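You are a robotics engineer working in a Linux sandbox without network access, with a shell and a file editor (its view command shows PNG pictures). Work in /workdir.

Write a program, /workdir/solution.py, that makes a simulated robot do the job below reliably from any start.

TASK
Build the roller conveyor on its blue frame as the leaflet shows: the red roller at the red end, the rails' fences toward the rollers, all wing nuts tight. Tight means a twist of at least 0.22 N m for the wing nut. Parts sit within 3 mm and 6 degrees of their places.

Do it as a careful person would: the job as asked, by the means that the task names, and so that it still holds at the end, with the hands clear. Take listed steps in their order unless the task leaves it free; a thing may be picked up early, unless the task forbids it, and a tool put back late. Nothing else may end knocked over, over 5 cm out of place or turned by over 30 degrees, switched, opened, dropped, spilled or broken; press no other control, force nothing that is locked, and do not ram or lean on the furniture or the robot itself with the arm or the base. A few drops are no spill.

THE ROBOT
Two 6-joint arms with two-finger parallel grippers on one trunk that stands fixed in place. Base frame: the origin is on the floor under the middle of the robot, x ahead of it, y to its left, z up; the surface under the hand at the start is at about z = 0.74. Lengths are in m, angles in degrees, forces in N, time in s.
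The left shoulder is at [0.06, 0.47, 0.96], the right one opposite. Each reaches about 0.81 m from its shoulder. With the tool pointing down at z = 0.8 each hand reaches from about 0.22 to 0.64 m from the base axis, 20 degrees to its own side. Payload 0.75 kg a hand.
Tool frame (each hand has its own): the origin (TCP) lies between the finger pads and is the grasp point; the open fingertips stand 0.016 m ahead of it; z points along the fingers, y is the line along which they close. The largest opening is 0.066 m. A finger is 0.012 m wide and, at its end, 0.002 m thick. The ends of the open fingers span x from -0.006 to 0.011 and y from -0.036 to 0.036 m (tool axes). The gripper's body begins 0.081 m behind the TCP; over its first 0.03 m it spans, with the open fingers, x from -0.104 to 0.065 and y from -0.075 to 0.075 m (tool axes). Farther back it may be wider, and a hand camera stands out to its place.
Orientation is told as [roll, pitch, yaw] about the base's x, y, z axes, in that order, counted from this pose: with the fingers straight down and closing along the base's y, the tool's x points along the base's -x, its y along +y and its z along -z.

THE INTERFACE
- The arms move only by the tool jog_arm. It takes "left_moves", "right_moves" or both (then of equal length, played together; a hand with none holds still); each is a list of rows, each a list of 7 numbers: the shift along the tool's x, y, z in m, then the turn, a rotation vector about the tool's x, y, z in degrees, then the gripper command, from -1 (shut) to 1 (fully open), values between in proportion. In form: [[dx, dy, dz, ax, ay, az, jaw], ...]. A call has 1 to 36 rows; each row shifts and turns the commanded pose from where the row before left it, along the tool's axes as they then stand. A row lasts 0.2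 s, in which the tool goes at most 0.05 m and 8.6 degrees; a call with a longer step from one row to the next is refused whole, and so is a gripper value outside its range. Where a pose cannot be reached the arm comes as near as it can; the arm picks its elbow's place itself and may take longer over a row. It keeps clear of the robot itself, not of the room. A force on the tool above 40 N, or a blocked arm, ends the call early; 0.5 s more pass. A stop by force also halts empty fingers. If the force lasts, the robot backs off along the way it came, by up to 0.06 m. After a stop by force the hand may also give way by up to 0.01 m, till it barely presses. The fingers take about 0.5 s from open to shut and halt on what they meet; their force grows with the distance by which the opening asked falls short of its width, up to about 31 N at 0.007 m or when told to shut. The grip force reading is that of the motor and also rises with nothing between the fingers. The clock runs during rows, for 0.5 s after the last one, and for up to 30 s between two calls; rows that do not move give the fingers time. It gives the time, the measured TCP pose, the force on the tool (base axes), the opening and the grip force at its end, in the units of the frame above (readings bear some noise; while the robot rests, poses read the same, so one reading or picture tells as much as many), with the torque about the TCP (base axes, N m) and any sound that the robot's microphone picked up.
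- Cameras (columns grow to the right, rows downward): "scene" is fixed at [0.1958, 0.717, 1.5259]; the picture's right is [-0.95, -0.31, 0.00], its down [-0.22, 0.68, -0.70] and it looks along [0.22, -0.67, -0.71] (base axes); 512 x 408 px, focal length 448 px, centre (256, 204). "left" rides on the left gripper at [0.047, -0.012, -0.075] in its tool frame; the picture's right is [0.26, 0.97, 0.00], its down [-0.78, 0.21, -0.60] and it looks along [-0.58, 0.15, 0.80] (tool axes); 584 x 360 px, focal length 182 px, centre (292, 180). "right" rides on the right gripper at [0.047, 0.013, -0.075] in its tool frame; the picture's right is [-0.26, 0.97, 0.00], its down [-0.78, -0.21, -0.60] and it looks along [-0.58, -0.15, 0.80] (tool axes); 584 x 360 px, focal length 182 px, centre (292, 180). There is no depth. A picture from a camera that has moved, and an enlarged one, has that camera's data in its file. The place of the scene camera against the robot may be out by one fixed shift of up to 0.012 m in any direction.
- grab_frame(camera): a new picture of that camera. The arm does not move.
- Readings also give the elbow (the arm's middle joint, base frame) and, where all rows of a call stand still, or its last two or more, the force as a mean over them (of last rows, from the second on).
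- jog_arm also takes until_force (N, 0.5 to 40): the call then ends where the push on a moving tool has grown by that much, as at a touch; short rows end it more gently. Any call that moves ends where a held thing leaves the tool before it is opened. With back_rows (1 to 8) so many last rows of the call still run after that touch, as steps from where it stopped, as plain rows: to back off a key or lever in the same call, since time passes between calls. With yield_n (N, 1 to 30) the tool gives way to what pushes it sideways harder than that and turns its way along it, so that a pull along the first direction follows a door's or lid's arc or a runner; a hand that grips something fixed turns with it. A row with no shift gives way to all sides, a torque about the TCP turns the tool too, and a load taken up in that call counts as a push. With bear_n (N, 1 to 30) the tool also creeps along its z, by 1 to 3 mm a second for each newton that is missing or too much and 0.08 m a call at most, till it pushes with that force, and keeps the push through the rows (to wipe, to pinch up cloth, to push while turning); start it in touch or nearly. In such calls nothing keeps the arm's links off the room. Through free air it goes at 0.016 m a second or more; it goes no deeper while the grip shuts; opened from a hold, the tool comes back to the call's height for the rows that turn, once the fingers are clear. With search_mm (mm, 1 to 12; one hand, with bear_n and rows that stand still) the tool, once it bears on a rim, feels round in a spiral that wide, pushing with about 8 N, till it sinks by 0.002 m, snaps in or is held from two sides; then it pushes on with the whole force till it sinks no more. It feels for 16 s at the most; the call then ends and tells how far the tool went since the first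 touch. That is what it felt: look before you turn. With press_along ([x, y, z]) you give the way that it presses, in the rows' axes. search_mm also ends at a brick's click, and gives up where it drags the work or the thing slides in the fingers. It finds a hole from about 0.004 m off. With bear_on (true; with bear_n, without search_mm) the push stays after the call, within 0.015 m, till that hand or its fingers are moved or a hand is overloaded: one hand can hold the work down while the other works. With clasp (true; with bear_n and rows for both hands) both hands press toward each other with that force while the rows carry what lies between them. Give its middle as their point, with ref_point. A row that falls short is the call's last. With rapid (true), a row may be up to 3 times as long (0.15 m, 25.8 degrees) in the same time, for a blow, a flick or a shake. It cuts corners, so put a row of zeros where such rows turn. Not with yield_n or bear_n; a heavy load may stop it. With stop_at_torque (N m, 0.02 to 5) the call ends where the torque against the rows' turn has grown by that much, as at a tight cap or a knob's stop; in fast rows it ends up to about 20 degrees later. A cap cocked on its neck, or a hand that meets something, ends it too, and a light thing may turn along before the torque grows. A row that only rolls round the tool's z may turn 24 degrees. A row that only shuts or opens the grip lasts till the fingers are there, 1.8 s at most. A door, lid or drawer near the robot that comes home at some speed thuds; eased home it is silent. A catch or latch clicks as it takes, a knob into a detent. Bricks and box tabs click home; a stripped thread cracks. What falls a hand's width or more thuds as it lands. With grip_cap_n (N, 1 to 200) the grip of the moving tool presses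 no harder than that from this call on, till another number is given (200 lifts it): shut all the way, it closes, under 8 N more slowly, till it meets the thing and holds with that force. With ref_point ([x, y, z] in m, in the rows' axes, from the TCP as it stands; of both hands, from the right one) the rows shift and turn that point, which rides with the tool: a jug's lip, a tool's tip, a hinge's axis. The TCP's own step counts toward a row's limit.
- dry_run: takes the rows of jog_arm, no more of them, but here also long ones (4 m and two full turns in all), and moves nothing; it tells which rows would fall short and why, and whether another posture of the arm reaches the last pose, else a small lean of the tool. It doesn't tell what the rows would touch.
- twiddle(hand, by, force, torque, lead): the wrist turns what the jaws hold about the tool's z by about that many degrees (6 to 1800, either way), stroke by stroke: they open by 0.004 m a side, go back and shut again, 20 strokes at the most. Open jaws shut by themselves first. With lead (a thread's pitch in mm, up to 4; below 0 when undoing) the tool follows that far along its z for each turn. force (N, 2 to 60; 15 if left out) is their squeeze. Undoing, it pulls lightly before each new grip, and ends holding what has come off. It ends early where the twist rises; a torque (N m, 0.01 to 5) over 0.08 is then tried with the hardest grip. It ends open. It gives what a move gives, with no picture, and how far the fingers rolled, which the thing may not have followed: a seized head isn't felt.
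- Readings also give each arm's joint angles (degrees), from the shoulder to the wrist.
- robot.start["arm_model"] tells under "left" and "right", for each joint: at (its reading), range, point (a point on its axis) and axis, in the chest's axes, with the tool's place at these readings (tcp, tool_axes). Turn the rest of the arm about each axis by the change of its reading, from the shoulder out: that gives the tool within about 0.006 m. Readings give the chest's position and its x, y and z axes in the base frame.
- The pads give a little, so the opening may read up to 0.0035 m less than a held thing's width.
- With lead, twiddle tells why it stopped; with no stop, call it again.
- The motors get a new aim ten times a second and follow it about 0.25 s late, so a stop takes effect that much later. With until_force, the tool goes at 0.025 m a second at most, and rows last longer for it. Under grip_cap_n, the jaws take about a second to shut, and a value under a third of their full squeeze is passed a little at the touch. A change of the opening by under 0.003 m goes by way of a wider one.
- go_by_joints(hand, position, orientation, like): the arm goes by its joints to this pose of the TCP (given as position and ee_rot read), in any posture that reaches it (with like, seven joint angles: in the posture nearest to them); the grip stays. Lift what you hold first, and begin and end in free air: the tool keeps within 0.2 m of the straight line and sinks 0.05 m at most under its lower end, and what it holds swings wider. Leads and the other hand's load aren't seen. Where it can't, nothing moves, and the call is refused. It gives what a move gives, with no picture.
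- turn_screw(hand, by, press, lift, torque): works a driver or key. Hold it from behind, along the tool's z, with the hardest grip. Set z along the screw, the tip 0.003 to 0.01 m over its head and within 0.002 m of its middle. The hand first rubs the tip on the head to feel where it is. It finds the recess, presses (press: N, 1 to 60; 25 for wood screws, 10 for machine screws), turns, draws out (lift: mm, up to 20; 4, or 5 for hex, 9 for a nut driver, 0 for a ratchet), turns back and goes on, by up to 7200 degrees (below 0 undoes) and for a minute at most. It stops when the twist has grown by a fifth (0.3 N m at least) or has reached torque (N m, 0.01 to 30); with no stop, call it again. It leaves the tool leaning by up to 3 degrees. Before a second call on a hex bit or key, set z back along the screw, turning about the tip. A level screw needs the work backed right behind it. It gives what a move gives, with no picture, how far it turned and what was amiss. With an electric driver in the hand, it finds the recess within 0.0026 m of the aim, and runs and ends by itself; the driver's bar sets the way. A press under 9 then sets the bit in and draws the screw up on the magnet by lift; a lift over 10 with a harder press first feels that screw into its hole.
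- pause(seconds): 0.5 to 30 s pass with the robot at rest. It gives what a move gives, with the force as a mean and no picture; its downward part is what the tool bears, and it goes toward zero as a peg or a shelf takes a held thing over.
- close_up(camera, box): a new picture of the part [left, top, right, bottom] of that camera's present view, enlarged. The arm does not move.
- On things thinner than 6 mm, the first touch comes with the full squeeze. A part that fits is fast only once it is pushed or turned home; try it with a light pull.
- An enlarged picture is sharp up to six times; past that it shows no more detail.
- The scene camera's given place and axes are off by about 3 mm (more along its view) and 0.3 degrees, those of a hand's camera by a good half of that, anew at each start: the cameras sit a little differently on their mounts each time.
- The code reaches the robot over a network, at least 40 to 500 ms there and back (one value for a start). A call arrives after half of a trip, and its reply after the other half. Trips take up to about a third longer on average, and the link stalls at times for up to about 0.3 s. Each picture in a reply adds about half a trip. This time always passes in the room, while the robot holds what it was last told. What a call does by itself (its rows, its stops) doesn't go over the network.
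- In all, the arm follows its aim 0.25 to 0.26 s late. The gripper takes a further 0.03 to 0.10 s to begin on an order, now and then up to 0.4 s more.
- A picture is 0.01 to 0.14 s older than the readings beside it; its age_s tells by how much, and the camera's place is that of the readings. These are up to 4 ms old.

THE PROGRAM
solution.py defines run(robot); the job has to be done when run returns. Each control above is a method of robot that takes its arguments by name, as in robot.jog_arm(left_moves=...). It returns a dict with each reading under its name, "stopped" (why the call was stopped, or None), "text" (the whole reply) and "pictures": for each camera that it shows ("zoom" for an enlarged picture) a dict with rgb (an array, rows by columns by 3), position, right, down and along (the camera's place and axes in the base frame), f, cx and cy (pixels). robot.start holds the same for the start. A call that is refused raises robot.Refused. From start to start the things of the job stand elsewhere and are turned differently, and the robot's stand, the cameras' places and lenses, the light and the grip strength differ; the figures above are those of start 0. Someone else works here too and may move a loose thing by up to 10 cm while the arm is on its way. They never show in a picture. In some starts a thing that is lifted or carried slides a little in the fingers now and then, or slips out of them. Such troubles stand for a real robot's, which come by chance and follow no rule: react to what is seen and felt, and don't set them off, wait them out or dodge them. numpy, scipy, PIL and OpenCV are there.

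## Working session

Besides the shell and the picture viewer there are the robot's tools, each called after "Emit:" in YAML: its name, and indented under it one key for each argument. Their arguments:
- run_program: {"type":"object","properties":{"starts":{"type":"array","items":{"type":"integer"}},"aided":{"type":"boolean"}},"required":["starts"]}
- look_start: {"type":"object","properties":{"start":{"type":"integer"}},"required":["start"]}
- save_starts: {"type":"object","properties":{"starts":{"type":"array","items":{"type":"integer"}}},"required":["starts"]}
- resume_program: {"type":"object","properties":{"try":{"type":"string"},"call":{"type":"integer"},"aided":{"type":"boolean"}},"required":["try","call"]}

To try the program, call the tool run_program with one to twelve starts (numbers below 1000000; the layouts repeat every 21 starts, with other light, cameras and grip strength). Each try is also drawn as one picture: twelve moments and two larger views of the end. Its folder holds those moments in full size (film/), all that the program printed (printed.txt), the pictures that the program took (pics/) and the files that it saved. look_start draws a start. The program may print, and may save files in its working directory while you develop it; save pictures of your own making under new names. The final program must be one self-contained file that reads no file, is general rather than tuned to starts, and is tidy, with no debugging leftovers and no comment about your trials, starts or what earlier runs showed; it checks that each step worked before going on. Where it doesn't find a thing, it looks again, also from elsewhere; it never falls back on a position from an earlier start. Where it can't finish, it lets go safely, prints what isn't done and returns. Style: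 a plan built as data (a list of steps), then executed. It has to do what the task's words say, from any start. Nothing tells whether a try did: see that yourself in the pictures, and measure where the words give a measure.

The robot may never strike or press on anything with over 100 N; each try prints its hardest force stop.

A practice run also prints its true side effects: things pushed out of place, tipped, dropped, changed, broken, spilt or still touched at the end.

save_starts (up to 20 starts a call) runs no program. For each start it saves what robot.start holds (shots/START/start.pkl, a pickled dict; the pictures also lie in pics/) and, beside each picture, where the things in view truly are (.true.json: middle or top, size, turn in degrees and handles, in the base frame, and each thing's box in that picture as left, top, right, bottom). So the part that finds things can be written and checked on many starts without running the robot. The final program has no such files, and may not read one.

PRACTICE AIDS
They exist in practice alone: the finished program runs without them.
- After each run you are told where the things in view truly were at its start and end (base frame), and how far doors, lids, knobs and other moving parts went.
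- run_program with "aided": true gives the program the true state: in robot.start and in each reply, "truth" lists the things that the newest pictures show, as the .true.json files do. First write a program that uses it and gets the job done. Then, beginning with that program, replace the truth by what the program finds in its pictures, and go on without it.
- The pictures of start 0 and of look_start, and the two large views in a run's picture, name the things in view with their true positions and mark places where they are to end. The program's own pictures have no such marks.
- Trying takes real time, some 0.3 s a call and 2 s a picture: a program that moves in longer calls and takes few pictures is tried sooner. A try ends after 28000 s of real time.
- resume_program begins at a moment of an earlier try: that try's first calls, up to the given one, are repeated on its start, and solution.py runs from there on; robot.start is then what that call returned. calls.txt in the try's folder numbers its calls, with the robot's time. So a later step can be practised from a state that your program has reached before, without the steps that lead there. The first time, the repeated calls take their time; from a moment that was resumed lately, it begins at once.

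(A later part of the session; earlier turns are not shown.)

```bash
cd /workdir && cat src/e_*.py src/f_*.py
```

```text
# ---------------------------------------------------------------- pictures

Sighting = namedtuple("Sighting", "quality T information share")


def sample(image, pixels):
    return cv2.remap(image, np.ascontiguousarray(pixels, np.float32), None, cv2.INTER_LINEAR,
                     borderMode=cv2.BORDER_REPLICATE)


def fill(mask, outlines, grown=0):
    """Paints the convex hulls of sets of pixels, widened by that many pixels."""
    for pixels in outlines:
        hull = cv2.convexHull(np.int32(np.clip(pixels, -1e4, 1e4) * 8))
        cv2.fillConvexPoly(mask, hull, 1, shift=3)
        if grown >= 1:
            cv2.polylines(mask, [hull], True, 1, int(2 * grown), shift=3)
    return mask


class Picture:
    """A camera's picture with its lens. All poses here are in the camera's axes."""

    def __init__(self, picture):
        self.rgb, self.f = np.float32(picture["rgb"]), picture["f"]
        self.centre = np.array([picture["cx"], picture["cy"]]) - 0.5
        self.size = np.array(self.rgb.shape[1::-1])
        self.layers = {}

    def pixels(self, points):
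        return points[..., :2] / np.maximum(points[..., 2:], 1) * self.f + self.centre

    def shows(self, points):
        pixels = self.pixels(points)
        return ((pixels > 3) & (pixels < self.size - 4)).all(-1) & (points[..., 2] > 10)

    def tones(self):
        """Brightness, redness and blueness, in logarithms."""
        r, g, b = cv2.split(np.log(cv2.GaussianBlur(self.rgb, (0, 0), 0.7) + 12))
        return (r + g + b) / 3, r - g, b - g

    def layer(self, scale):
        """The image to find edges in: plain colours at the finest scale, mostly hue at the coarser ones."""
        if scale not in self.layers:
            image = self.rgb if scale == 1 else cv2.merge(self.tones()) * np.float32([70, 160, 160])
            self.layers[scale] = cv2.GaussianBlur(image, (0, 0), 0.7 * scale)
        return self.layers[scale]

    def colours(self):
        """How much each pixel looks like each material, judged against the table's own colour."""
        light, red, blue = self.tones()
        wood = (red > 0.1) & (red < 0.6) & (blue < -0.2) & (blue > -2.6 * red)
        if wood.sum() < 500:
            return dict.fromkeys(("blue", "red", "yellow", "wood", "grey"), 0 * light)
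        red, blue = red / np.median(red[wood]), blue / np.median(blue[wood])
        lit = ramp(light - np.median(light[wood]), -1.2, -0.8)
        found = {"blue": ramp(blue, -0.3, -0.6) * ramp(red, -0.4, -0.8) * lit,
                 "red": ramp(red, 1.8, 2.5),
                 "yellow": ramp(blue - red, 0.55, 0.9) * ramp(blue, 0.9, 1.2)}
        found["wood"] = ramp(abs(blue - red), 0.6, 0.4) * ramp(blue + red, 1.2, 1.5) * (1 - found["red"])
        odd = abs(light - cv2.medianBlur(np.uint8(40 * light), 31) / np.float32(40))
        found["grey"] = (np.maximum(ramp(blue + red, 1.7, 1.1), ramp(odd, 0.25, 0.6))
                         * (1 - found["blue"]) * (1 - found["red"]) * (1 - found["yellow"]))
        return found

    def silhouette(self, bodies, grown=0):
        outlines = [apply(T, solid) for shape, T in bodies for solid in shape.solids]
        return fill(np.zeros(self.rgb.shape[:2], np.float32),
                    [self.pixels(points) for points in outlines if points[:, 2].min() > 5], grown)

    def outline(self, shape, T, blockers):
        """The shape's edge points that can be seen, how plainly each should show, and what share is not hidden."""
        eye, points = inv(T)[:3, 3], apply(T, shape.points)
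        view = unit(eye - shape.points)
        a, b = (shape.face1 * view).sum(1), (shape.face2 * view).sum(1)
        contour = (a > 0) != (b > 0)
        index = np.flatnonzero(contour | (shape.sharp & (a > 0.12) & (b > 0.12)))
        index = facing = index[~shape.hides(shape.points[index], eye, -0.05)]
        index = index[self.shows(points[index])]
        for other, place in blockers:
            middle = apply(place, other.middle)
            near = index[norm(np.cross(unit(points[index]), middle)) < other.radius + 2]
            if len(near):
                back = inv(place)
                index = np.setdiff1d(index, near[other.hides(apply(back, points[near]), back[:3, 3], 0.4)], True)
        plainness = (0.3 + 0.7 * contour[index]) * norm(np.cross(shape.along[index], view[index]))
        return index, plainness, len(index) / len(facing)

    def project(self, shape, T, index):
        """The edge points' pixels, the edges' normals, and how a move of the shape shifts them along these."""
        points = apply(T, shape.points[index])
        normals = unit(np.cross(points, shape.along[index] @ T[:3, :3].T)[:, :2])
        slope = np.c_[normals, -(normals * points[:, :2]).sum(1) / points[:, 2]] * self.f / points[:, 2:] @ T[:3, :3]
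        return self.pixels(points), normals, np.c_[slope, np.cross(shape.points[index], slope)]

    def edges(self, pixels, normals, scale, reach):
        """How far along each normal the likeliest edge lies, in pixels, and whether there is one."""
        steps = np.arange(-reach - 2, reach + 3)
        across = pixels[:, None] + normals[:, None] * steps[:, None] * scale
        aside = normals[:, None, ::-1] * [1.5 * scale, -1.5 * scale]
        profile = sum(sample(self.layer(scale), across + side * aside) for side in (-1, 0, 1)) / 3
        contrast = norm(profile[:, 2:] - profile[:, :-2])
        before, here, after = contrast[:, :-2], contrast[:, 1:-1], contrast[:, 2:]
        peak = (here > before) & (here >= after) & (here > 8)
        best = np.arange(len(peak)), (peak * np.sqrt(here) * np.exp(-0.8 * (steps[2:-2] / reach) ** 2)).argmax(1)
        a, b, c = before[best], here[best], after[best]
        return scale * (steps[2:-2][best[1]] + peak[best] * (a - c) / np.minimum(2 * (a - 2 * b + c), -1e-6)), peak[best]

    def slide(self, shape, T, blockers, reach):
        """T swung about the camera, by up to `reach` pixels, to where its outline lies on edges."""
        index = self.outline(shape, T, blockers)[0]
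        if len(index) < 10:
            return T
        pixels, normals, _ = self.project(shape, T, index[::len(index) // 120 + 1])
        scale = 1.5 if reach < 15 else 3 if reach < 45 else 6
        steps = np.arange(-round(reach / scale), round(reach / scale) + 1) * scale
        shifts = np.array(list(product(steps, steps)))
        ahead, behind = (sample(self.layer(scale), (pixels + side * scale * normals)[:, None] + shifts) for side in BOTH)
        shift = shifts[(np.sqrt(norm(ahead - behind)).sum(0) * (1 - 0.1 * (norm(shifts) / reach) ** 2)).argmax()]
        middle = pixels.mean(0) - self.centre
        return swing(np.r_[middle, self.f], np.r_[middle + shift, self.f]) @ T

    def fit(self, shape, T, blockers, expected, cov, scales):
        """Pulls the shape's outline from T onto the picture's edges, coarse to fine."""
        prior = np.linalg.inv(cov)
        for scale, reach in [(scale, 4) for scale in scales] + [(1, 3), (1, 2)]:
            index, plainness, share = self.outline(shape, T, blockers)
            if len(index) < 15:
                return Sighting(0, T, None, 0)
            for _ in range(2):
                pixels, normals, J = self.project(shape, T, index)
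                offset, found = self.edges(pixels, normals, scale, reach)
                pull, step = prior @ between(T, expected), np.zeros(6)
                for _ in range(4):
                    miss = (offset - J @ step) / (scale * reach)
                    weight = found / (1 + (miss / 0.3) ** 2) ** 2 / (0.6 * scale * reach) ** 2
                    information = J.T * weight @ J
                    step = np.linalg.solve(information + prior, J.T @ (weight * offset) + pull)
                T = moved(T, step)
        tolerance = 0.7 + shape.rounding * self.f / apply(T, shape.points[index])[:, 2]
        floor = variances([0.1] * 3 + [6 / shape.radius] * 3)
        information = np.linalg.solve(np.eye(6) + information @ floor, information)
        return Sighting(np.average(found & (abs(offset - J @ step) < tolerance), weights=plainness), T, information, share)

    def track(self, shape, expected, cov, blockers, enough, tries):
        """Finds a shape near its expected pose, starting from other likely poses while the fit is poor."""
        index, _, share = self.outline(shape, expected, blockers)
        if len(index) < 20:
            return Sighting(0, expected, None, 0)
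        J = self.project(shape, expected, index)[2]
        doubt = np.sqrt(((J @ cov) * J).sum(1).mean())
        scales = [scale for scale in (6, 3, 1.5) if scale < min(doubt, 0.05 * shape.radius * self.f / norm(expected[:3, 3]))]
        draws = np.random.default_rng(0).multivariate_normal(np.zeros(6), cov, tries - 1)
        best = None
        for draw in [np.zeros(6), *draws]:
            T = moved(expected, draw)
            if doubt > 2:
                T = self.slide(shape, T, blockers, min(3 * doubt, 90))
            seen = self.fit(shape, T, blockers, expected, cov, scales)
            seen = seen._replace(quality=seen.quality * min(1, 1.2 * seen.share / share))
            if best is None or seen.quality > best.quality:
                best = seen
            if best.quality > enough:
                break
        return best


# ---------------------------------------------------------------- the bench as the cameras show it

CELL, MAP_CORNER, MAP_SIZE = 3.0, np.array([120.0, -660.0]), (250, 540)
MAP_POINTS = np.dstack(np.meshgrid(*map(np.arange, MAP_SIZE))) * CELL + MAP_CORNER
GAZE = unit(np.array([-0.2, 0.0, 1.0]))
GOOD_FIT, FAIR_FIT = 0.62, 0.52
PLAIN_VIEW = {False: 0.7, True: 0.4}
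Trial = namedtuple("Trial", "score seen kind T spread")


def on_table(shift, turn):
    """The spread of a pose that is unsure only along the table."""
    return shift, shift, 0.1, 0.1, 0.1, turn


def footprint(bodies, grown=0.0):
    """The table map's cells under these shapes."""
    return fill(np.zeros(MAP_SIZE[::-1], np.uint8),
                [(apply(T, solid)[:, :2] - MAP_CORNER) / CELL for shape, T in bodies for solid in shape.solids], grown / CELL)


def matches(colour, wood, shape, turns, count):
    """The best places and turns for a shape on the map: its colour must lie under it and wood around it."""
    half = int((shape.radius + 25) / CELL)
    scores = []
    for turn in turns:
        outlines = [apply(turn, solid)[:, :2] / CELL + half for solid in shape.solids]
        core, near, far = (fill(np.zeros((2 * half + 1,) * 2, np.float32), outlines, grown) for grown in (0, 3, 6))
        scores.append(cv2.filter2D(colour, -1, core / core.sum()) * cv2.filter2D(wood, -1, (far - near) / (far - near).sum()))
    best, which = np.max(scores, 0), np.argmax(scores, 0)
    for _ in range(count):
        cell = np.unravel_index(best.argmax(), best.shape)
        if best[cell] < 0.2:
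            return
        T = pose(*MAP_POINTS[cell]) @ turns[which[cell]]
        LOG(2, 'match', T[:2, 3], best[cell])  #DEV
        best *= 1 - footprint([(shape, T)], 12)
        yield T


class Thing(Node):
    """A part of the kit. Its parent is the hand that holds it, or the frame once it is fitted."""

    def __init__(self, belief, kind):
        super().__init__(belief, shape=kind.shape)
        self.kind, self.known, self.origin = kind, False, None

    def hand_over(self, parent, ideal, free, spread):
        """Fixes the thing to another parent at the ideal pose; along and about the free axes it stays as it is."""
        T = inv(parent.world()) @ self.world() if parent else self.world()
        placed = pose(turn=Rotation.from_matrix(T[:3, :3] @ ideal[:3, :3].T).as_rotvec() * free[3:]) @ ideal
        placed[:3, 3] = ideal[:3, 3] + (T - ideal)[:3, 3] * free[:3]
        self.put(parent, placed, spread)


class Bench:
    """Knows the arms, the things and the bare table, and keeps that up to date from pictures."""

    def __init__(self, robot):
        self.robot, self.belief = robot, Belief()
        self.arms = [Arm(robot, self.belief, name) for name in ("right", "left")]
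        self.things = [Thing(self.belief, kind) for kind in KIT]
        self.frame, self.probe = self.things[0], Node(self.belief)
        self.table, self.cradle, self.leaflet = footprint([]), footprint([]), np.zeros((0, 3))

    def known(self, *but):
        return [thing for thing in self.things if thing.known and thing not in but]

    def occupant(self, seat):
        return next((thing for thing in self.known() if thing.kind is seat.kind and thing.parent is self.frame
                     and norm(thing.T[:2, 3] - seat.T[:2, 3]) < 10), None)

    def nearest_seat(self, kind, T):
        """The pose in the frame's axes of the place for this kind that is most like T."""
        return min((seat.T @ twin for seat in SEATS if seat.kind is kind for twin in kind.twins),
                   key=lambda seat: norm(between(self.frame.T @ seat, T) * [1, 1, 1, 100, 100, 100]))

    def snap(self, arm, points=None, margin=8.0):
        """A picture from the hand's camera, enlarged as far as these points allow."""
        view = arm.whole_view
        if points is not None:
            points = apply(inv(arm.camera.world()), points)
            points = points[view.shows(points)]
        if points is not None and len(points):
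            pixels, border = view.pixels(points), margin * view.f / points[:, 2:]
            low, high = (pixels - border).min(0), (pixels + border).max(0)
            size = view.size * max(1 / 6, *(high - low) / view.size)
            if size[0] < 0.85 * view.size[0]:
                corner = np.clip((low + high - size) / 2, 0, view.size - size)
                reply = self.robot.close_up(camera=arm.name, box=np.r_[corner, corner + size].tolist())
                return Picture(reply["pictures"]["zoom"])
        return Picture(self.robot.grab_frame(camera=arm.name)["pictures"][arm.name])

    def in_view(self, arm, nodes):
        back = inv(arm.camera.world())
        return [(node.shape, back @ node.world()) for node in nodes]

    def blockers(self, arm, node):
        return self.in_view(arm, [other for other in arm.fingers + self.known() if other is not node])

    def sight(self, arm, picture, node, tries=4, share=0.15):
        """Finds a node in the picture near where it is believed to be, and learns from it."""
        expected, _, cov = self.belief.predict(arm.camera, node)
        seen = picture.track(node.shape, expected, cov, self.blockers(arm, node), 0.78, tries)
        SEEN(self, arm, node, expected, cov, seen)  #DEV
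        if seen.quality < FAIR_FIT or seen.share < share:
            return False
        self.belief.update(arm.camera, node, seen.T, seen.information)
        return True

    def look(self, arm, node, **options):
        return self.sight(arm, self.snap(arm, apply(node.world(), node.shape.points)), node, **options)

    def overhead(self, arm, picture, image, height):
        """An image laid out on the table map, as if all that it shows were at that height."""
        camera = arm.camera.world()
        places = np.dstack([MAP_POINTS, np.full(self.table.shape, height)])
        points = apply(inv(camera), places)
        steep = unit(camera[:3, 3] - places)[..., 2] > 0.6
        return sample(np.float32(image), picture.pixels(points)) * (picture.shows(points) & steep)

    def discover_frame(self, arm, picture):
        colours = picture.colours()
        blue, red, wood = (self.overhead(arm, picture, colours[name], 35) for name in ("blue", "red", "wood"))
        turns = [rz(yaw * DEG) for yaw in range(-90, 90, 4)]
        for T in matches(cv2.dilate(blue + red, np.ones((3, 3))), 0.5 + wood / 2, FRAME.shape, turns, 2):
            redness = (red - blue) * footprint([(FRAME.shape, T)], 9)
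            if (redness * ((MAP_POINTS - T[:2, 3]) @ T[:2, 1])).sum() > 0:
                T = T @ rz(np.pi)
            self.frame.put(None, T, on_table(30, 8))
            expected, _, cov = self.belief.predict(arm.camera, self.frame)
            cov = np.linalg.inv(np.linalg.inv(cov) + np.linalg.inv(variances((5, 5, 20, 6, 6, 2))))
            seen = picture.track(FRAME.shape, expected, cov, self.blockers(arm, self.frame), 1, 10)
            if seen.quality > FAIR_FIT and seen.share > 0.5:
                self.belief.update(arm.camera, self.frame, seen.T, seen.information)
                self.frame.known = True
                return True
        return False

    def missing(self, kind):
        return [thing for thing in self.things if thing.kind is kind and not thing.known]

    def identify(self, arm, guesses, askew=False):
        """Looks closely at one place and takes the best of these (kind, pose) guesses, if it fits well."""
        picture = self.snap(arm, np.vstack([apply(T, kind.shape.corners) for kind, T in guesses]), 15)
        blockers, trials = self.blockers(arm, None), []
        for kind, T in guesses:
            self.probe.put(None, T, on_table(6, 8))
            expected, _, cov = self.belief.predict(arm.camera, self.probe)
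            seen = picture.track(kind.shape, expected, cov, blockers, 1, 1)
            trials.append(Trial(seen.quality, seen, kind, T, on_table(20, 30)))
        for trial in sorted(trials, key=lambda trial: trial.score)[-3 - 4 * askew:]:
            shape = trial.kind.shape
            seen = picture.track(shape, trial.seen.T, variances((2, 2, 1, 1, 1, 3)), blockers, 0.85, 6)
            trials.append(trial._replace(score=seen.quality, seen=seen))
            if askew:
                spread = (4, 4, 4) + (min(12, 15 / shape.radius / DEG),) * 3
                seen = picture.track(shape, seen.T, variances(spread), blockers, 0.85, 8)
                trials.append(Trial(seen.quality - 0.1, seen, trial.kind, arm.camera.world() @ seen.T, spread))
        best = max(trials, key=lambda trial: trial.score * (trial.seen.share > PLAIN_VIEW[askew]))
        LOG(1, 'identify', best.kind.name, best.T[:3, 3], 'up', best.T[2, :3], np.array(sorted(t.score for t in trials)[-3:]), 'sh', best.seen.share, 'other', max([t.score for t in trials if t.kind is not best.kind or abs(t.T[2, :3] @ best.T[2, :3]) < .8] + [0]), len(guesses))  #DEV
        NOTE('fit', tag='identify ' + best.kind.name, kind=best.kind.name, T=best.seen.T, quality=best.score, blockers=blockers)  #DEV
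        if best.score > GOOD_FIT and best.seen.share > PLAIN_VIEW[askew] and self.missing(best.kind):
            thing = self.missing(best.kind)[0]
            thing.put(None, best.T, best.spread)
            self.belief.update(arm.camera, thing, best.seen.T, best.seen.information)
            thing.known, seat = True, self.nearest_seat(thing.kind, thing.T)
            if seated(thing.kind, inv(self.frame.T) @ thing.T, seat):
                thing.hand_over(self.frame, seat, (0, 0, 1, 0, 0, 1), 0.5)

    def search(self, arm, askew=False):
        """Takes a picture, identifies the things that are still missing and returns where it shows bare table.

        With `askew` these may lie any way up, and on or against other things.
        """
        picture = self.snap(arm)
        self.sight(arm, picture, self.frame, tries=1, share=0.3)
        colours = picture.colours()
        open_view = 1 - picture.silhouette(self.in_view(arm, arm.fingers), 4)
        explained = picture.silhouette(self.in_view(arm, self.known()), 4)
        for alike in ((RAIL,), (RED_ROLLER,), (STEEL_ROLLER,), (BUSH, NUT)):
            first, wanted = alike[0], sum(len(self.missing(kind)) for kind in alike)
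            if not wanted:
                continue
            similar = [thing for thing in self.known() if thing.kind.colour == first.colour or not askew]
            unexplained = colours[first.colour] * open_view * (1 - picture.silhouette(self.in_view(arm, similar), 4))
            height = apply(first.rests[0], first.shape.middle)[2]
            colour, ground = (self.overhead(arm, picture, image, height)
                              for image in (unexplained, np.maximum(colours["wood"], askew * explained * (1 - unexplained))))
            turns = [pose()] if first is BUSH else [rz(yaw * DEG) for yaw in range(0, 180, 4)]
            for T in matches(colour, ground, first.shape, turns, wanted + 2):
                share = arm.whole_view.outline(first.shape, inv(arm.camera.world()) @ T @ first.rests[0], self.blockers(arm, None))[2]
                if any(map(self.missing, alike)) and share > PLAIN_VIEW[askew]:
                    self.identify(arm, self.guesses(arm, alike, raised(T, height), askew), askew)
        return self.overhead(arm, picture, colours["wood"] * open_view, 0) > 0.5

    def guesses(self, arm, alike, middle, askew):
        """The ways in which a part may lie if its middle shows at that point."""
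        eye = arm.camera.world()[:3, 3]
        ray = middle[:3, 3] - eye
        over_frame = (abs(apply(inv(self.frame.T), middle[:3, 3])[:2]) < (FRAME_HALF_X + 30, FRAME_HALF_Y + 30)).all()
        found = []
        for kind, lift in product(alike, (0, 27, 55) if askew and over_frame else [0]):
            for rest in kind.rests if askew else kind.rests[:1]:
                small = range(0, 180, 15) if abs(rest[2, 2]) > 0.99 else range(0, 360, 20)
                for yaw in small if kind.shape.radius < 50 else (-3, 0, 3, 177, 180, 183):
                    T = rz(yaw * DEG + between(pose(), middle)[5]) @ raised(rest, lift)
                    x, y, z = apply(T, kind.shape.middle)
                    found.append((kind, pose(*(eye + ray * (z - eye[2]) / ray[2])[:2] - (x, y)) @ T))
        return found
```

```bash
cd /workdir && cat src/g_*.py src/h_*.py
```

```text
# ---------------------------------------------------------------- getting about

TRUNK_FRONT, TRUNK_TOP = 175.0, 98.0
SURVEY = ((490, 40), (330, 120), (300, 430), (300, 680), (500, 330), (660, 300), (640, 40))
CALIBRATION = (((490, 40), 340, 0), ((470, 70), 260, -60), ((470, 30), 270, 50))


class Scout(Bench):
    """Moves the arms over the bench and looks around with them."""

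    def __init__(self, robot):
        super().__init__(robot)
        self.out, self.home = list(self.arms), None

    def load(self, arm):
        """The corners of the hand and of what it holds, in tool axes."""
        carried = [node for node in arm.fingers + self.known() if node.parent is arm.tool]
        return np.vstack([PALM.corners] + [apply(node.T, node.shape.corners) for node in carried])

    def travel(self, arm, goal, jaw=None):
        """Takes the tool to a pose: up, across above everything, and down. The other arm makes way first."""
        for other in self.out:
            if other is not arm:
                self.withdraw(other)
        self.out = [arm]
        self.cross(arm, goal, jaw)

    def withdraw(self, arm):
        self.cross(arm, chain(arm.shoulder, np.array([10 * arm.side, -25, 115, 0, 90, 0]) * DEG)[0])

    def cross(self, arm, goal, jaw=None):
        load, start = self.load(arm), arm.tool.world()
        level = 15 + max([STUD_TOP] + [apply(thing.world(), thing.shape.corners)[:, 2].max()
                                       for thing in self.known() if thing.parent is not arm.tool])

        def aloft(T):
            return raised(T, max(0, level - apply(T, load)[:, 2].min()))

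        def upright(A, B):
            count = int(np.ceil(abs(B[2, 3] - A[2, 3]) / 20))
            return [arm.solve(A + (B - A) * (k + 1) / count) for k in range(count)]

        path = upright(start, aloft(start))
        if path and jaw is not None and jaw != arm.jaw:
            arm.glide(path)
            path = []
        first, last = arm.solve(aloft(start)), arm.solve(aloft(goal))
        count = int(max(norm(goal[:3, 3] - start[:3, 3]) / 60, norm(last - first) / (12 * DEG))) + 1
        for q in np.linspace(first, last, count + 1)[1:-1]:
            T = aloft(chain(arm.shoulder, q)[0])
            intrusion = TRUNK_FRONT + 15 - apply(T, load[len(PALM.corners):])[:, 0].min()
            path.append(arm.solve(pose(x=max(0, intrusion)) @ T))
        laden = any(thing.parent is arm.tool for thing in self.known())
        arm.glide(path + [last] + upright(aloft(goal), goal), jaw, 20 if laden else 40)

    def view(self, arm, place, distance=340, yaw=0, jaw=WIDEST):
        """Points the clear part of a hand's camera at a place on the table."""
        outward = unit(np.r_[place - arm.shoulder[:2], 0])
        tool = rz((yaw - 15) * arm.side * DEG) @ ry(np.pi) @ pose(*-(arm.camera.T[:3, 3] + distance * GAZE))
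        poses = np.array([pose(*place, turn=np.cross(outward, UP) * lean * DEG) @ tool for lean in range(0, 50, 5)])
        strain = arm.strain(poses)
        if np.isfinite(strain.min()):
            self.travel(arm, poses[strain.argmin()], jaw)

    def calibrate(self, arm):
        """Learns the camera's mount from the fingers, and the joints' offsets from several views of the frame."""
        views = 0
        for (x, y), distance, yaw in CALIBRATION + tuple((place, 340, 0) for place in SURVEY):
            place = np.array([x, y * arm.side], float)
            self.view(arm, (place + self.frame.T[:2, 3]) / 2 if self.frame.known else place, distance, yaw)
            picture = self.snap(arm)
            views += self.sight(arm, picture, self.frame, 12, 0.3) if self.frame.known else self.discover_frame(arm, picture)
            if views == len(CALIBRATION):
                break
        else:
            raise Trouble("the frame is not found")
        for width in (14, 45):
            arm.grip(width)
            picture = self.snap(arm, np.vstack([apply(finger.world(), finger.shape.points) for finger in arm.fingers]), 1)
            for finger in arm.fingers:
                self.sight(arm, picture, finger)

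    def survey(self):
        """Finds the frame and all parts."""
        for arm in self.arms:
            self.calibrate(arm)
            for x, y in SURVEY:
                self.view(arm, np.array([x, y * arm.side]))
                self.table |= self.search(arm)
        for thing in self.things:
            while not thing.known:
                self.find(thing)
        self.home = self.frame.T[:3, 3]
        self.chart()

    def find(self, thing):
        """Looks for a thing around the place where it was last, from several sides, and then all over the bench."""
        last, missing = thing.world()[:2, 3], len(self.missing(thing.kind))
        around = [(last, 240, 0), (last, 240, 80), (last, 340, -70), (last, 200, -30)] if last.any() else []
        everywhere = [(np.array([x, y * side]), 300, yaw) for yaw in (30, -50) for side in BOTH for x, y in SURVEY]
        for place, distance, yaw in around + everywhere:
            arm = min(self.arms, key=lambda arm: norm(arm.shoulder[:2] - place) - 150 * (arm in self.out))
            self.view(arm, place, distance, yaw)
            if thing is self.frame:
                self.discover_frame(arm, self.snap(arm))
            else:
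                self.search_seats(arm, thing.kind, place)
                self.search(arm, askew=True)
            if len(self.missing(thing.kind)) < missing:
                return
        raise Trouble(f"a {thing.kind.name} is not found")

    def search_seats(self, arm, kind, place):
        """Looks whether a missing part has landed in one of its places near here."""
        turns = [pose(z=z) @ rz(yaw * DEG) for z in (0, 5, 10) for yaw in range(0, 180, 15)] if kind is NUT else [pose()]
        for seat in SEATS:
            T = self.frame.T @ seat.T
            if seat.kind is kind and self.missing(kind) and not self.occupant(seat) and norm(T[:2, 3] - place) < 40:
                self.identify(arm, [(kind, T @ turn) for turn in turns], askew=True)

    def chart(self):
        """Completes the map: the table goes on under the parts, the rollers' cradle is no table, and the leaflet
        rises where the table ends behind the frame."""
        hull = fill(footprint([]), [np.argwhere(self.table)[:, ::-1]])
        self.table |= hull & footprint([(thing.shape, thing.T) for thing in self.known()], 18)
        x, y = np.moveaxis(MAP_POINTS - self.frame.T[:2, 3], -1, 0)
        covered = (cv2.blur(np.float32(self.table), (15, 15)) < 0.5) & (x > FRAME_HALF_X + 20) & (abs(y) < 350)
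        depth = np.cumsum(covered, axis=1) * CELL
        self.leaflet = np.dstack([MAP_POINTS, 1.5 * depth - 20])[::5, ::3][(covered & (depth < 180))[::5, ::3]]
        self.table &= abs(y) < 380
        rollers = [apply(thing.T, box(about(0, 58), about(0, 40), [0])) for thing in self.known() if thing.shape is RED_ROLLER.shape]
        if rollers:
            self.cradle = fill(footprint([]), [(np.vstack(rollers)[:, :2] - MAP_CORNER) / CELL])


# ---------------------------------------------------------------- choosing grips and routes

# One carry by one arm. hold: the tool's pose in the thing's axes; goal: the thing's pose at the end.
Leg = namedtuple("Leg", "cost arm grip hold goal", defaults=[np.inf] + [None] * 4)
FINGER_ROOM = 12.0
RAIL_BERTH = Shape(RAIL.shape.solids + [box(about(0, 25), about(10.5, 16), (0, 30))], 30)
TRUNK = np.array(box((TRUNK_FRONT - 40, TRUNK_FRONT), range(-600, 601, 30), [TRUNK_TOP]))


def cheapest(bounds, evaluate, limit=None):
    """Works choices out in the order of their costs' lower bounds; returns the result whose first item is least."""
    best = Leg()
    for flat in np.argsort(bounds, axis=None)[:limit]:
        if bounds.flat[flat] >= best[0] - 0.02:
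            break
        best = min(best, evaluate(*np.unravel_index(flat, bounds.shape)), key=lambda result: result[0])
    return best


def crowding(tool, opening, obstacles):
    """What it costs that the hand comes near other things: infinite if it would touch them."""
    hand = [(PALM, tool)] + [(shape, tool @ pose(y=side * opening / 2)) for side, shape in zip(BOTH, FINGERS)]
    gap = np.inf
    for shape, T in hand:
        margin = 4 * (shape is PALM)
        if apply(T, shape.corners)[:, 2].min() < margin:
            return np.inf
        near = obstacles[norm(obstacles - apply(T, shape.middle)) < shape.radius + 12]
        if len(near):
            gap = min(gap, shape.distance(apply(inv(T), near)).min() - margin)
    return ramp(gap, 7, 1) if gap > 1 else np.inf


class Planner(Scout):
    """Works out which arm takes a thing, by which grip and by way of which place."""

    def __init__(self, robot):
        super().__init__(robot)
        self.random, self.variety = np.random.default_rng(0), 0.0

    def obstacles(self, but):
        others = [thing for thing in self.known(but) if thing.parent is not but]
        return np.vstack([TRUNK, self.leaflet] + [apply(thing.world(), thing.shape.outposts) for thing in others])

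    def strains(self, arm, poses, twins, holds):
        """The strain of holding a thing at these poses, by pose, twin and hold."""
        tools = (np.array(poses)[:, None] @ np.array(twins))[:, :, None] @ np.array(holds)
        strains, downward = np.full(tools.shape[:3], np.inf), tools[..., 2, 2] < -0.55
        if downward.any():
            strains[downward] = arm.strain(tools[downward])
        return strains

    def holds(self, thing, place, obstacles, fitting):
        """The good ways to hold a thing at a place."""
        twins, legs = thing.kind.twins, []
        for arm, grip in product(self.arms, thing.kind.grips):
            if grip.fitting or not fitting:
                costs = self.strains(arm, [place], twins, [grip.T]).ravel() + grip.cost
                costs += self.variety * self.random.random(len(twins))
                legs.append(cheapest(costs, lambda t: Leg(
                    costs[t] + crowding(place @ twins[t] @ grip.T, grip.span + FINGER_ROOM, obstacles), arm, grip, twins[t] @ grip.T)))
        least = min(leg.cost for leg in legs)
        return [leg for leg in legs if leg.cost < least + 3]

    def route(self, thing, goals, extra=0.0, fitting=False, onward=None):
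        """The best carry to one of the goals, each with an extra cost; taking it on from there by one of the onward holds counts too."""
        obstacles, twins = self.obstacles(thing), thing.kind.twins
        ends = [self.holds(thing, thing.T, obstacles, fitting)]
        if onward is not None:
            ends.append(onward)
        if not len(goals) or not all(ends):
            return Leg()
        extra = extra + self.variety * self.random.random(len(goals))
        bounds = [np.dstack([leg.cost + self.strains(leg.arm, goals, twins, [leg.grip.T]) for leg in legs]) for legs in ends]

        def carry(end, g):
            def by(t, k):
                leg = ends[end][k]
                tool = goals[g] @ twins[t] @ leg.grip.T
                cost = bounds[end][g, t, k] + crowding(tool, leg.grip.span + FINGER_ROOM, obstacles)
                return leg._replace(cost=cost, goal=tool @ inv(leg.hold))
            return cheapest(bounds[end][g], by)

        def to(g):
            legs = [carry(end, g) for end in range(len(ends))]
            return legs[0]._replace(cost=extra[g] + sum(leg.cost for leg in legs))
        return cheapest(extra + sum(bound.min((1, 2)) for bound in bounds), to, 400)

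    def zone(self, xs, half_y):
        """The map's cells in a rectangle that is given in the frame's axes."""
        return fill(footprint([]), [(apply(self.frame.T, box(xs, about(0, half_y), [0]))[:, :2] - MAP_CORNER) / CELL])

    def lying_in(self, zone):
        return [thing for thing in self.known(self.frame) if not thing.parent
                and (zone & footprint([(RAIL_BERTH if thing.kind is RAIL else thing.shape, thing.T)])).any()]

    def spots(self, thing, barred=0, tilt=pose()):
        """Poses in which a thing has room on the bare table."""
        yaws, margin, step = ([90], 9, (4, 1)) if thing.kind is RAIL else (range(0, 180, 30), 16, (6, 6))
        if tilt[2, 2] < 1:
            yaws = range(0, 360, 45)
        taken = self.cradle | barred | footprint([(other.shape, other.world()) for other in self.known(thing)])
        half, found = int((norm(thing.shape.corners).max() + margin) / CELL) + 2, []
        for yaw in yaws:
            turn = rz(yaw * DEG) @ lying(thing.shape, tilt)
            outlines = [apply(turn, solid)[:, :2] / CELL + half for solid in thing.shape.solids]
            stamp = fill(np.zeros((2 * half + 1,) * 2, np.uint8), outlines, margin / CELL)
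            room = cv2.erode(self.table & ~taken, stamp, borderValue=0) & (MAP_POINTS[..., 0] < 620)
            found += [pose(*place) @ turn for place in MAP_POINTS[::step[0], ::step[1]][room[::step[0], ::step[1]] > 0]]
        return np.reshape(found, (-1, 4, 4))

    def relay(self, thing, onward, barred=0):
        """A carry to a spot from which one of these holds can take the thing on; its cost is that of the whole way."""
        spots = self.spots(thing, barred)
        return self.route(thing, spots, norm(spots[:, :3, 3] - thing.T[:3, 3]) / 1500, onward=onward)

    def park(self, thing, barred=0, drift=(0, 0)):
        """A carry to an easy spot nearby, where the thing is set down as upright as one grip allows."""
        for tilt in (pose(), rx(35 * DEG), rx(np.pi / 2), ry(np.pi / 2)):
            if tilt[2, 2] > thing.T[2, 2] - 0.1:
                spots = self.spots(thing, barred, tilt)
                way = spots[:, :2, 3] - thing.T[:2, 3]
                remote = ramp(np.min([norm(spots[:, :2, 3] - arm.shoulder[:2]) for arm in self.arms], 0), 530, 680)
                leg = self.route(thing, spots, norm(way) / 300 + 6 * remote - way @ drift)
                if leg.arm:
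                    return leg
        return Leg()

    def clearing(self, distance):
        """Where to park the things that are in the way if the frame slides that far; None if it cannot be done."""
        low, high = min(distance, 0) - FRAME_HALF_X, max(distance, 0) + FRAME_HALF_X
        if distance and (self.zone((low, high), FRAME_HALF_Y + 3) & self.cradle).any():
            return None
        in_the_way = self.lying_in(self.zone((low - 12 * (distance < 0), high + 12 * (distance > 0)), FRAME_HALF_Y + 6 * (distance != 0)))
        starts = {thing: thing.T for thing in sorted(in_the_way, key=lambda thing: (thing.kind is RAIL, -thing.T[0, 3] * distance))}
        for aside in (0, 1, -1):
            moves = []
            for thing in starts:
                leg = self.park(thing, self.zone((low - 6, high + 6), FRAME_HALF_Y + 6), (thing.kind is RAIL) * np.array([-0.1, aside / 150]))
                if not leg.arm:
                    break
                moves.append((thing, leg.goal))
                thing.T = leg.goal
            for thing, T in starts.items():
                thing.T = T
            if len(moves) == len(starts):
                return moves
        return None
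```

```bash
cd /workdir && cat src/i_*.py src/j_*.py
```

```text
# ---------------------------------------------------------------- handling

EMPTY = 1.0
HOVER = 42.0
SLIDE_IN_HAND = np.array([0.4, 0.15, 0.4, 0.6, 1.2, 0.6])
NUT_PITCH, PAST_WINGS = 1.5, 46.0
TIGHT = 0.48  # N m as read; the reading holds up to about 0.15 N m of the joints' own friction


class Handler(Planner):
    """Picks things up, sets them down and fits them."""

    def lose(self, thing):
        thing.known = False
        raise Trouble(f"the {thing.kind.name} is not where it was thought to be")

    def reach_round(self, thing, leg, opening):
        """Brings the open fingers round a thing."""
        arm = leg.arm
        self.travel(arm, raised(thing.world() @ leg.hold, HOVER), opening)
        if not self.look(arm, thing, share=0.03):
            self.lose(thing)
        arm.settle(raised(thing.world() @ leg.hold, HOVER), FINGERTIP, (2.5, 2.5, 15))
        arm.line(raised(thing.world() @ leg.hold, 1))
        self.look(arm, thing, share=0.03)
        arm.settle(thing.world() @ leg.hold, FINGERTIP, (1, 1, 1.5))

    def close_on(self, thing, leg):
        if not leg.arm:
            raise Trouble(f"the {thing.kind.name} cannot be gripped")
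        self.reach_round(thing, leg, leg.grip.span + FINGER_ROOM)
        leg.arm.grip(0)
        LOG(1, 'gripped', leg.arm.opening, leg.arm.reply[leg.arm.name + '_finger_force'])  #DEV
        if not max(EMPTY, leg.grip.width - 3.5) < leg.arm.opening < leg.grip.span + 1.5:
            leg.arm.release(leg.grip.span + FINGER_ROOM)
            self.lose(thing)

    def see_hold(self, arm, thing):
        """Sees how the thing lies in the fingers now."""
        if arm.opening < EMPTY:
            raise Trouble(f"the {thing.kind.name} has slipped out")
        for slide in (1, 8):
            thing.loosen(slide * SLIDE_IN_HAND)
            if self.look(arm, thing, tries=4 + slide, share=0.03):
                return True
        return False

    def check_hold(self, arm, thing):
        if not self.see_hold(arm, thing):
            raise Trouble(f"the {thing.kind.name} is not seen in the fingers")

    def check_frame(self, arm):
        """Sees exactly where the frame is, by itself and by the large parts on it."""
        self.frame.loosen(on_table(0.5, 0.2))
        picture = self.snap(arm)
        marks = [self.frame] + [thing for thing in self.known() if thing.parent is self.frame and thing.shape.radius > 50]
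        return any([self.sight(arm, picture, mark, 1, 0.01) for mark in marks])

    def pick(self, thing, leg):
        LOG(0, 'pick', thing.kind.name, thing.world()[:3, 3].round(), leg.arm and (leg.arm.name + ' cost %.2f lean %.0f w %.0f to %s' % (leg.cost, np.arccos(-(thing.world() @ leg.hold)[2, 2]) / DEG, leg.grip.width, leg.goal[:3, 3].round())))  #DEV
        self.close_on(thing, leg)
        thing.origin = thing.world()
        thing.hand_over(leg.arm.tool, inv(leg.hold), (1, 0, 1, 0, 1, 0), (0.6, 0.4, 1, 2, 3, 1.5))
        self.belief.blur(thing, variances((0, 0, 0, 0, 0, leg.grip.spin)))
        leg.arm.line(raised(leg.arm.tool.world(), 30))
        self.see_hold(leg.arm, thing)

    def let_go(self, arm, thing, parent, ideal, free, spread):
        thing.hand_over(parent, ideal, free, spread)
        arm.release(arm.opening + FINGER_ROOM)
        arm.line(raised(arm.tool.world(), HOVER))
        if not self.look(arm, thing):
            self.lose(thing)

    def set_down(self, arm, thing, goal):
        self.travel(arm, raised(goal @ inv(thing.T), 35))
        self.see_hold(arm, thing)
        arm.line(raised(goal @ inv(thing.T), 3))
        arm.inch(UP * (goal[2, 3] - thing.world()[2, 3] - 2.5), touching=True)
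        self.let_go(arm, thing, None, goal, (1, 1, 0, 0, 0, 1), on_table(1.5, 2))

    def shift(self, thing, leg):
        self.pick(thing, leg)
        self.set_down(leg.arm, thing, leg.goal)

    def lower_into(self, arm, thing, seat):
        """Lines the held thing up over a place in the frame and lowers it till it bears there."""
        def goal(height):
            return raised(self.frame.T @ seat, thing.kind.entry + height) @ inv(thing.T)

        def miss():
            return (self.frame.T @ seat - thing.world())[:3, 3]

        self.travel(arm, goal(16))
        for _ in range(5):
            for height, within in ((9, (1.5, 1.5, 4)), (4.5, (0.5, 0.5, 3))):
                self.check_hold(arm, thing)
                if not self.check_frame(arm) and height == 9:
                    arm.line(goal(120))
                    if not self.look(arm, self.frame, share=0.03):
                        self.lose(self.frame)
                    arm.line(goal(height))
                if norm(between(arm.tool.world(), goal(0))[3:]) > 0.7 * DEG:
                    arm.line(goal(height))
                arm.settle(goal(height), thing.T[:3, 3], within)
            for _ in range(8):
                before = miss()
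                arm.inch(np.maximum(before - 4 * UP, -8), touching=True)
                LOG(1, 'down', miss(), between(arm.tool.world(), goal(0))[3:] / DEG, arm.reply[arm.name + '_ft_force'])  #DEV
                if miss()[2] - before[2] < 1:
                    break
            self.check_hold(arm, thing)
            if miss()[2] > -1.8:
                return
            LOG(0, 'BLOCKED', miss())  #DEV
            arm.line(raised(arm.tool.world(), thing.kind.entry + 9 + miss()[2]))
        raise Trouble(f"the {thing.kind.name} does not go in")

    def insert(self, thing, leg):
        seat = self.nearest_seat(thing.kind, leg.goal)
        self.lower_into(leg.arm, thing, seat)
        self.let_go(leg.arm, thing, self.frame, seat, (0, 0, 1, 0, 0, 0), (1, 1, 2, 2, 2, 2))
        LOG(0, 'fitted', thing.kind.name, between(seat, thing.T) / [1, 1, 1, DEG, DEG, DEG])  #DEV
        if not seated(thing.kind, thing.T, seat):
            self.lose(thing)

    def start_nut(self, nut, leg):
        """Sets the held nut on its stud, turns it onto the thread and tries it with a light pull."""
        arm, top = leg.arm, self.nearest_seat(NUT, leg.goal)
        top = raised(top, STUD_TOP - NUT.entry - NUT_Z)
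        self.lower_into(arm, nut, top @ rz(arm.solve(self.frame.T @ top @ inv(nut.T))[5] + 145 * DEG))
        arm.roll(290 * DEG)
        self.check_hold(arm, nut)
        height = nut.world()[2, 3]
        arm.inch(3 * UP, touching=True)
        LOG(0, 'started', (inv(self.frame.T) @ nut.world() - top)[:3, 3], 'rose', nut.world()[2, 3] - height, arm.reply[arm.name + '_ft_force'], 'in tool', nut.T[:3, 3])  #DEV
        if nut.world()[2, 3] > max(height + 1.5, top[2, 3] + 1):
            raise Trouble("the wing nut has not taken the thread")
        nut.hand_over(self.frame, top, (0, 0, 1, 0, 0, 1), (0.1, 0.1, 1, 0.5, 0.5, 6))
        arm.release(PAST_WINGS)

    def tighten(self, nut):
        """Runs a nut down by half turns, with the fingers on its hub between the wings, and pulls it tight."""
        def grips_of(arm):
            holds = [twin @ NUT_GRIP.T for twin in NUT.twins]
            return min(holds, key=lambda hold: abs(arm.solve(nut.world() @ hold)[5] + 70 * DEG))

        arm = min(self.arms, key=lambda arm: arm.strain(nut.world() @ grips_of(arm)) - 2 * (arm in self.out))
        if norm(arm.tool.world()[:3, 3] - nut.world()[:3, 3]) > 30:
            self.reach_round(nut, Leg(0, arm, NUT_GRIP, grips_of(arm)), PAST_WINGS)
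        for stroke in range(36):
            arm.roll(arm.solve(nut.world() @ grips_of(arm))[5] - arm.q[5], 23)
            if stroke % 3 == 0:
                self.see_nut(arm, nut)
                arm.roll(arm.solve(nut.world() @ grips_of(arm))[5] - arm.q[5], 23)
                arm.settle(nut.world() @ grips_of(arm), FINGERTIP, (1, 1, 1.2))
            arm.grip(0)
            if not 12 < arm.opening < 19:
                arm.release(PAST_WINGS)
                self.lose(nut)
            before = arm.q[5]
            tight = arm.roll(min(np.pi, 150 * DEG - before), stop_at_torque=0.2) and self.pull_tight(arm)
            nut.T = raised(nut.T, (before - arm.q[5]) / (2 * np.pi) * NUT_PITCH) @ rz(before - arm.q[5] + 15 * DEG * tight)
            LOG(1, 'stroke', nut.T[2, 3], arm.twist(), arm.opening, arm.reply[arm.name + '_ft_force'])  #DEV
            arm.release(PAST_WINGS)
            if tight:
                self.see_nut(arm, nut)
                arm.line(raised(arm.tool.world(), HOVER))
                LOG(0, 'tight', stroke, nut.T[2, 3])  #DEV
                if nut.T[2, 3] < NUT_Z + 1.2:
                    return
                raise Trouble("the wing nut is stiff before it is down")
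        raise Trouble("the wing nut does not get tight")

    def see_nut(self, arm, nut):
        self.check_frame(arm)
        nut.loosen((0, 0, 0.7, 0, 0, 8))
        if not self.look(arm, nut, tries=8):
            self.lose(nut)

    def pull_tight(self, arm):
        """Turns on in small steps; tells whether the twist has stood above the mark twice running."""
        twists = [0]
        for _ in range(16):
            if min(twists[-2:]) > TIGHT or arm.q[5] > JOINT_MAX[5]:
                break
            arm.roll((0.7 if twists[-1] > TIGHT else 2.5) * DEG)
            twists.append(arm.twist())
        LOG(0, 'twists', np.array(twists))  #DEV
        return min(twists[-2:]) > TIGHT

    def slide_frame(self, distance):
        """Slides the frame over the table along its own x, in short pulls that make up for the arm's give."""
        frame = self.frame
        frame.kind = FRAME_WITH_RAILS if all(map(self.occupant, RAIL_SEATS)) else FRAME
        leg = self.route(frame, [frame.T @ pose(x=distance)])
        self.close_on(frame, leg)
        arm, start, way = leg.arm, leg.arm.tool.world(), frame.T[:3, 0] * np.sign(distance)
        LOG(0, 'slide', distance, arm.name, leg.cost)  #DEV

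        def gone():
            return apply(arm.tool.world(), FINGERTIP) - apply(start, FINGERTIP)

        try:
            for _ in range(int(abs(distance) / 4) + 12):
                if gone() @ way > abs(distance) - 2:
                    break
                twisted = (start[:3, :3] @ between(start, arm.tool.world())[3:])[2]
                arm.shift_aim(way * min(gone() @ way + 8, abs(distance)) - gone(), -0.7 * twisted)
                LOG(1, 'slid', gone(), arm.reply[arm.name + '_ft_force'], between(start, arm.tool.world())[3:] / DEG, arm.opening)  #DEV
            else:
                raise Trouble("the frame does not slide")
        finally:
            frame.put(None, pose(*gone()[:2]) @ frame.T, on_table(4, 3))
            arm.release(leg.grip.span + FINGER_ROOM)
            arm.line(raised(arm.tool.world(), 60))
            self.view(arm, frame.T[:2, 3], 300)
            frame.known = self.look(arm, frame, tries=12, share=0.03)
        if not frame.known:
            self.lose(frame)
        LOG(0, 'frame at', between(pose(), frame.T) / [1, 1, 1, DEG, DEG, DEG])  #DEV

    def recover(self):
        """Empties the hands and finds whatever has got lost."""
        for arm, thing in product(self.arms, self.known()):
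            if thing.parent is arm.tool and arm.opening < EMPTY:
                thing.put(None, thing.world(), 0)
                thing.known = False
                arm.grip(FINGER_ROOM)
            elif thing.parent is arm.tool:
                self.set_down(arm, thing, thing.origin)
        for thing in self.things:
            while not thing.known:
                self.find(thing)


# ---------------------------------------------------------------- the job

RELAY_COST = 1.3


class Builder(Handler):
    """The steps of the job."""

    def slide_clear(self, distance, moves):
        if moves is None:
            raise Trouble("the frame's way cannot be cleared")
        for thing, spot in moves:
            self.shift(thing, self.route(thing, [spot]))
        if distance:
            self.slide_frame(distance)

    def draw_near(self, seats, later=()):
        """Slides the frame toward the robot till these seats, and if it is cheap the later ones, are in easy reach."""
        distances = np.arange(0, -201, -8)

        def strain(seat):
            places = [self.frame.T @ pose(x=x + 6 * (x < 0)) @ seat.T for x in distances]
            holds = [grip.T for grip in seat.kind.grips if grip.fitting]
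            return np.min([self.strains(arm, places, seat.kind.twins, holds) for arm in self.arms], (0, 2, 3))

        def worst(group):
            return np.max([strain(seat) for seat in group], 0, initial=0)

        def with_clearing(k):
            moves = self.clearing(distances[k])
            return Leg() if moves is None else (costs[k] + 0.15 * len(moves), (distances[k], moves))
        costs = worst(seats) + np.minimum(worst(later), 0.8) - distances / 400 + 0.4 * (distances < 0)
        choice = cheapest(costs, with_clearing)[1]
        if choice is None:
            raise Trouble("the frame cannot be brought within reach")
        LOG(0, 'draw', choice[0], 'strain', worst(seats)[distances == choice[0]], (worst(later) + 0 * distances)[distances == choice[0]], [(t.kind.name, t.T[:2, 3].round(), T[:2, 3].round()) for t, T in choice[1]])  #DEV
        self.slide_clear(*choice)

    def loose(self, kind):
        return [thing for thing in self.known() if thing.kind is kind and not thing.parent]

    def ready(self, seat):
        """Brings the handiest loose part for a seat to where one hand can take it and fit it."""
        for _ in range(5):
            goal = self.frame.T @ seat.T
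            inside = [thing for thing in self.lying_in(self.zone(about(0, FRAME_HALF_X), FRAME_HALF_Y)) if thing.kind is seat.kind]
            legs = {thing: self.route(thing, [goal], fitting=True) for thing in inside or self.loose(seat.kind)}
            thing = min(legs, key=lambda thing: (legs[thing].cost, norm(thing.T[:3, 3] - goal[:3, 3])))
            leg = Leg()
            if legs[thing].cost > RELAY_COST:
                leg = self.relay(thing, self.holds(thing, goal, self.obstacles(thing), True))
            if legs[thing].cost < leg.cost + RELAY_COST:
                return thing, legs[thing]
            self.shift(thing, leg if leg.arm else self.park(thing))
        raise Trouble(f"no {seat.kind.name} can be brought to its place")

    def pass_over(self, thing, arm):
        """Gets a part to where that arm can take it for fitting, beside the lane in which the frame slides."""
        lane = self.zone(about(0, 400), FRAME_HALF_Y + 6)
        onward = [Leg(0, arm, grip, grip.T) for grip in thing.kind.grips if grip.fitting]
        for _ in range(5):
            if thing not in self.lying_in(lane) and any(
                    leg.arm is arm for leg in self.holds(thing, thing.T, self.obstacles(thing), True)):
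                return
            leg = self.relay(thing, onward, lane)
            if leg.cost > 2 * RELAY_COST and thing not in self.lying_in(lane):
                leg = self.relay(thing, onward)
            self.shift(thing, leg if leg.arm else self.park(thing))
        raise Trouble(f"the {thing.kind.name} cannot be passed to the {arm.name} hand")

    def share_out(self):
        """Passes parts from hand to hand while the frame's inside, which both hands reach, is still free."""
        right, left = self.arms
        for nut in sorted(self.loose(NUT), key=lambda nut: norm(nut.T[:2, 3] - right.shoulder[:2]))[len(RED_END_NUTS):]:
            self.pass_over(nut, left)
        for roller in self.loose(RED_ROLLER):
            if self.route(roller, [self.frame.T @ RED_SEAT.T], fitting=True).cost > 2.5 + self.variety:
                self.pass_over(roller, right)
        self.slide_clear(0, self.clearing(0))

    def fit(self, seat):
        if not self.occupant(seat):
            thing, leg = self.ready(seat)
            self.pick(thing, leg)
            SAVE(self, 'held')  #DEV
            (self.start_nut if seat.kind is NUT else self.insert)(thing, leg)

    def fasten(self, seat):
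        self.fit(seat)
        self.tighten(self.occupant(seat))

    def push_back(self):
        distance = apply(inv(self.frame.T), self.home)[0]
        if abs(distance) > 20:
            self.slide_clear(distance, self.clearing(distance))


Step = namedtuple("Step", "text action arguments", defaults=[()])
PLAN = [
    Step("find the frame and the parts", Builder.survey),
    Step("bring the frame within reach", Builder.draw_near, (SEATS[:-4], SEATS[-4:])),
    *[Step("set a saddle bush into its notch", Builder.fit, [seat]) for seat in BUSH_SEATS],
    Step("lay the other parts ready for the hands that will fit them", Builder.share_out),
    *[Step("lay a steel roller into its bushes", Builder.fit, [seat]) for seat in STEEL_SEATS],
    Step("lay the red roller in at the red end", Builder.fit, [RED_SEAT]),
    *[Step("put a guide rail over its studs", Builder.fit, [seat]) for seat in RAIL_SEATS],
    Step("bring the blue end within reach", Builder.draw_near, [BLUE_END_NUTS]),
    *[Step("screw a wing nut tight at the blue end", Builder.fasten, [seat]) for seat in BLUE_END_NUTS],
    Step("bring the red end within reach", Builder.draw_near, [RED_END_NUTS]),
    *[Step("screw a wing nut tight at the red end", Builder.fasten, [seat]) for seat in RED_END_NUTS],
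    Step("slide the conveyor back to where the frame stood", Builder.push_back),
]
```

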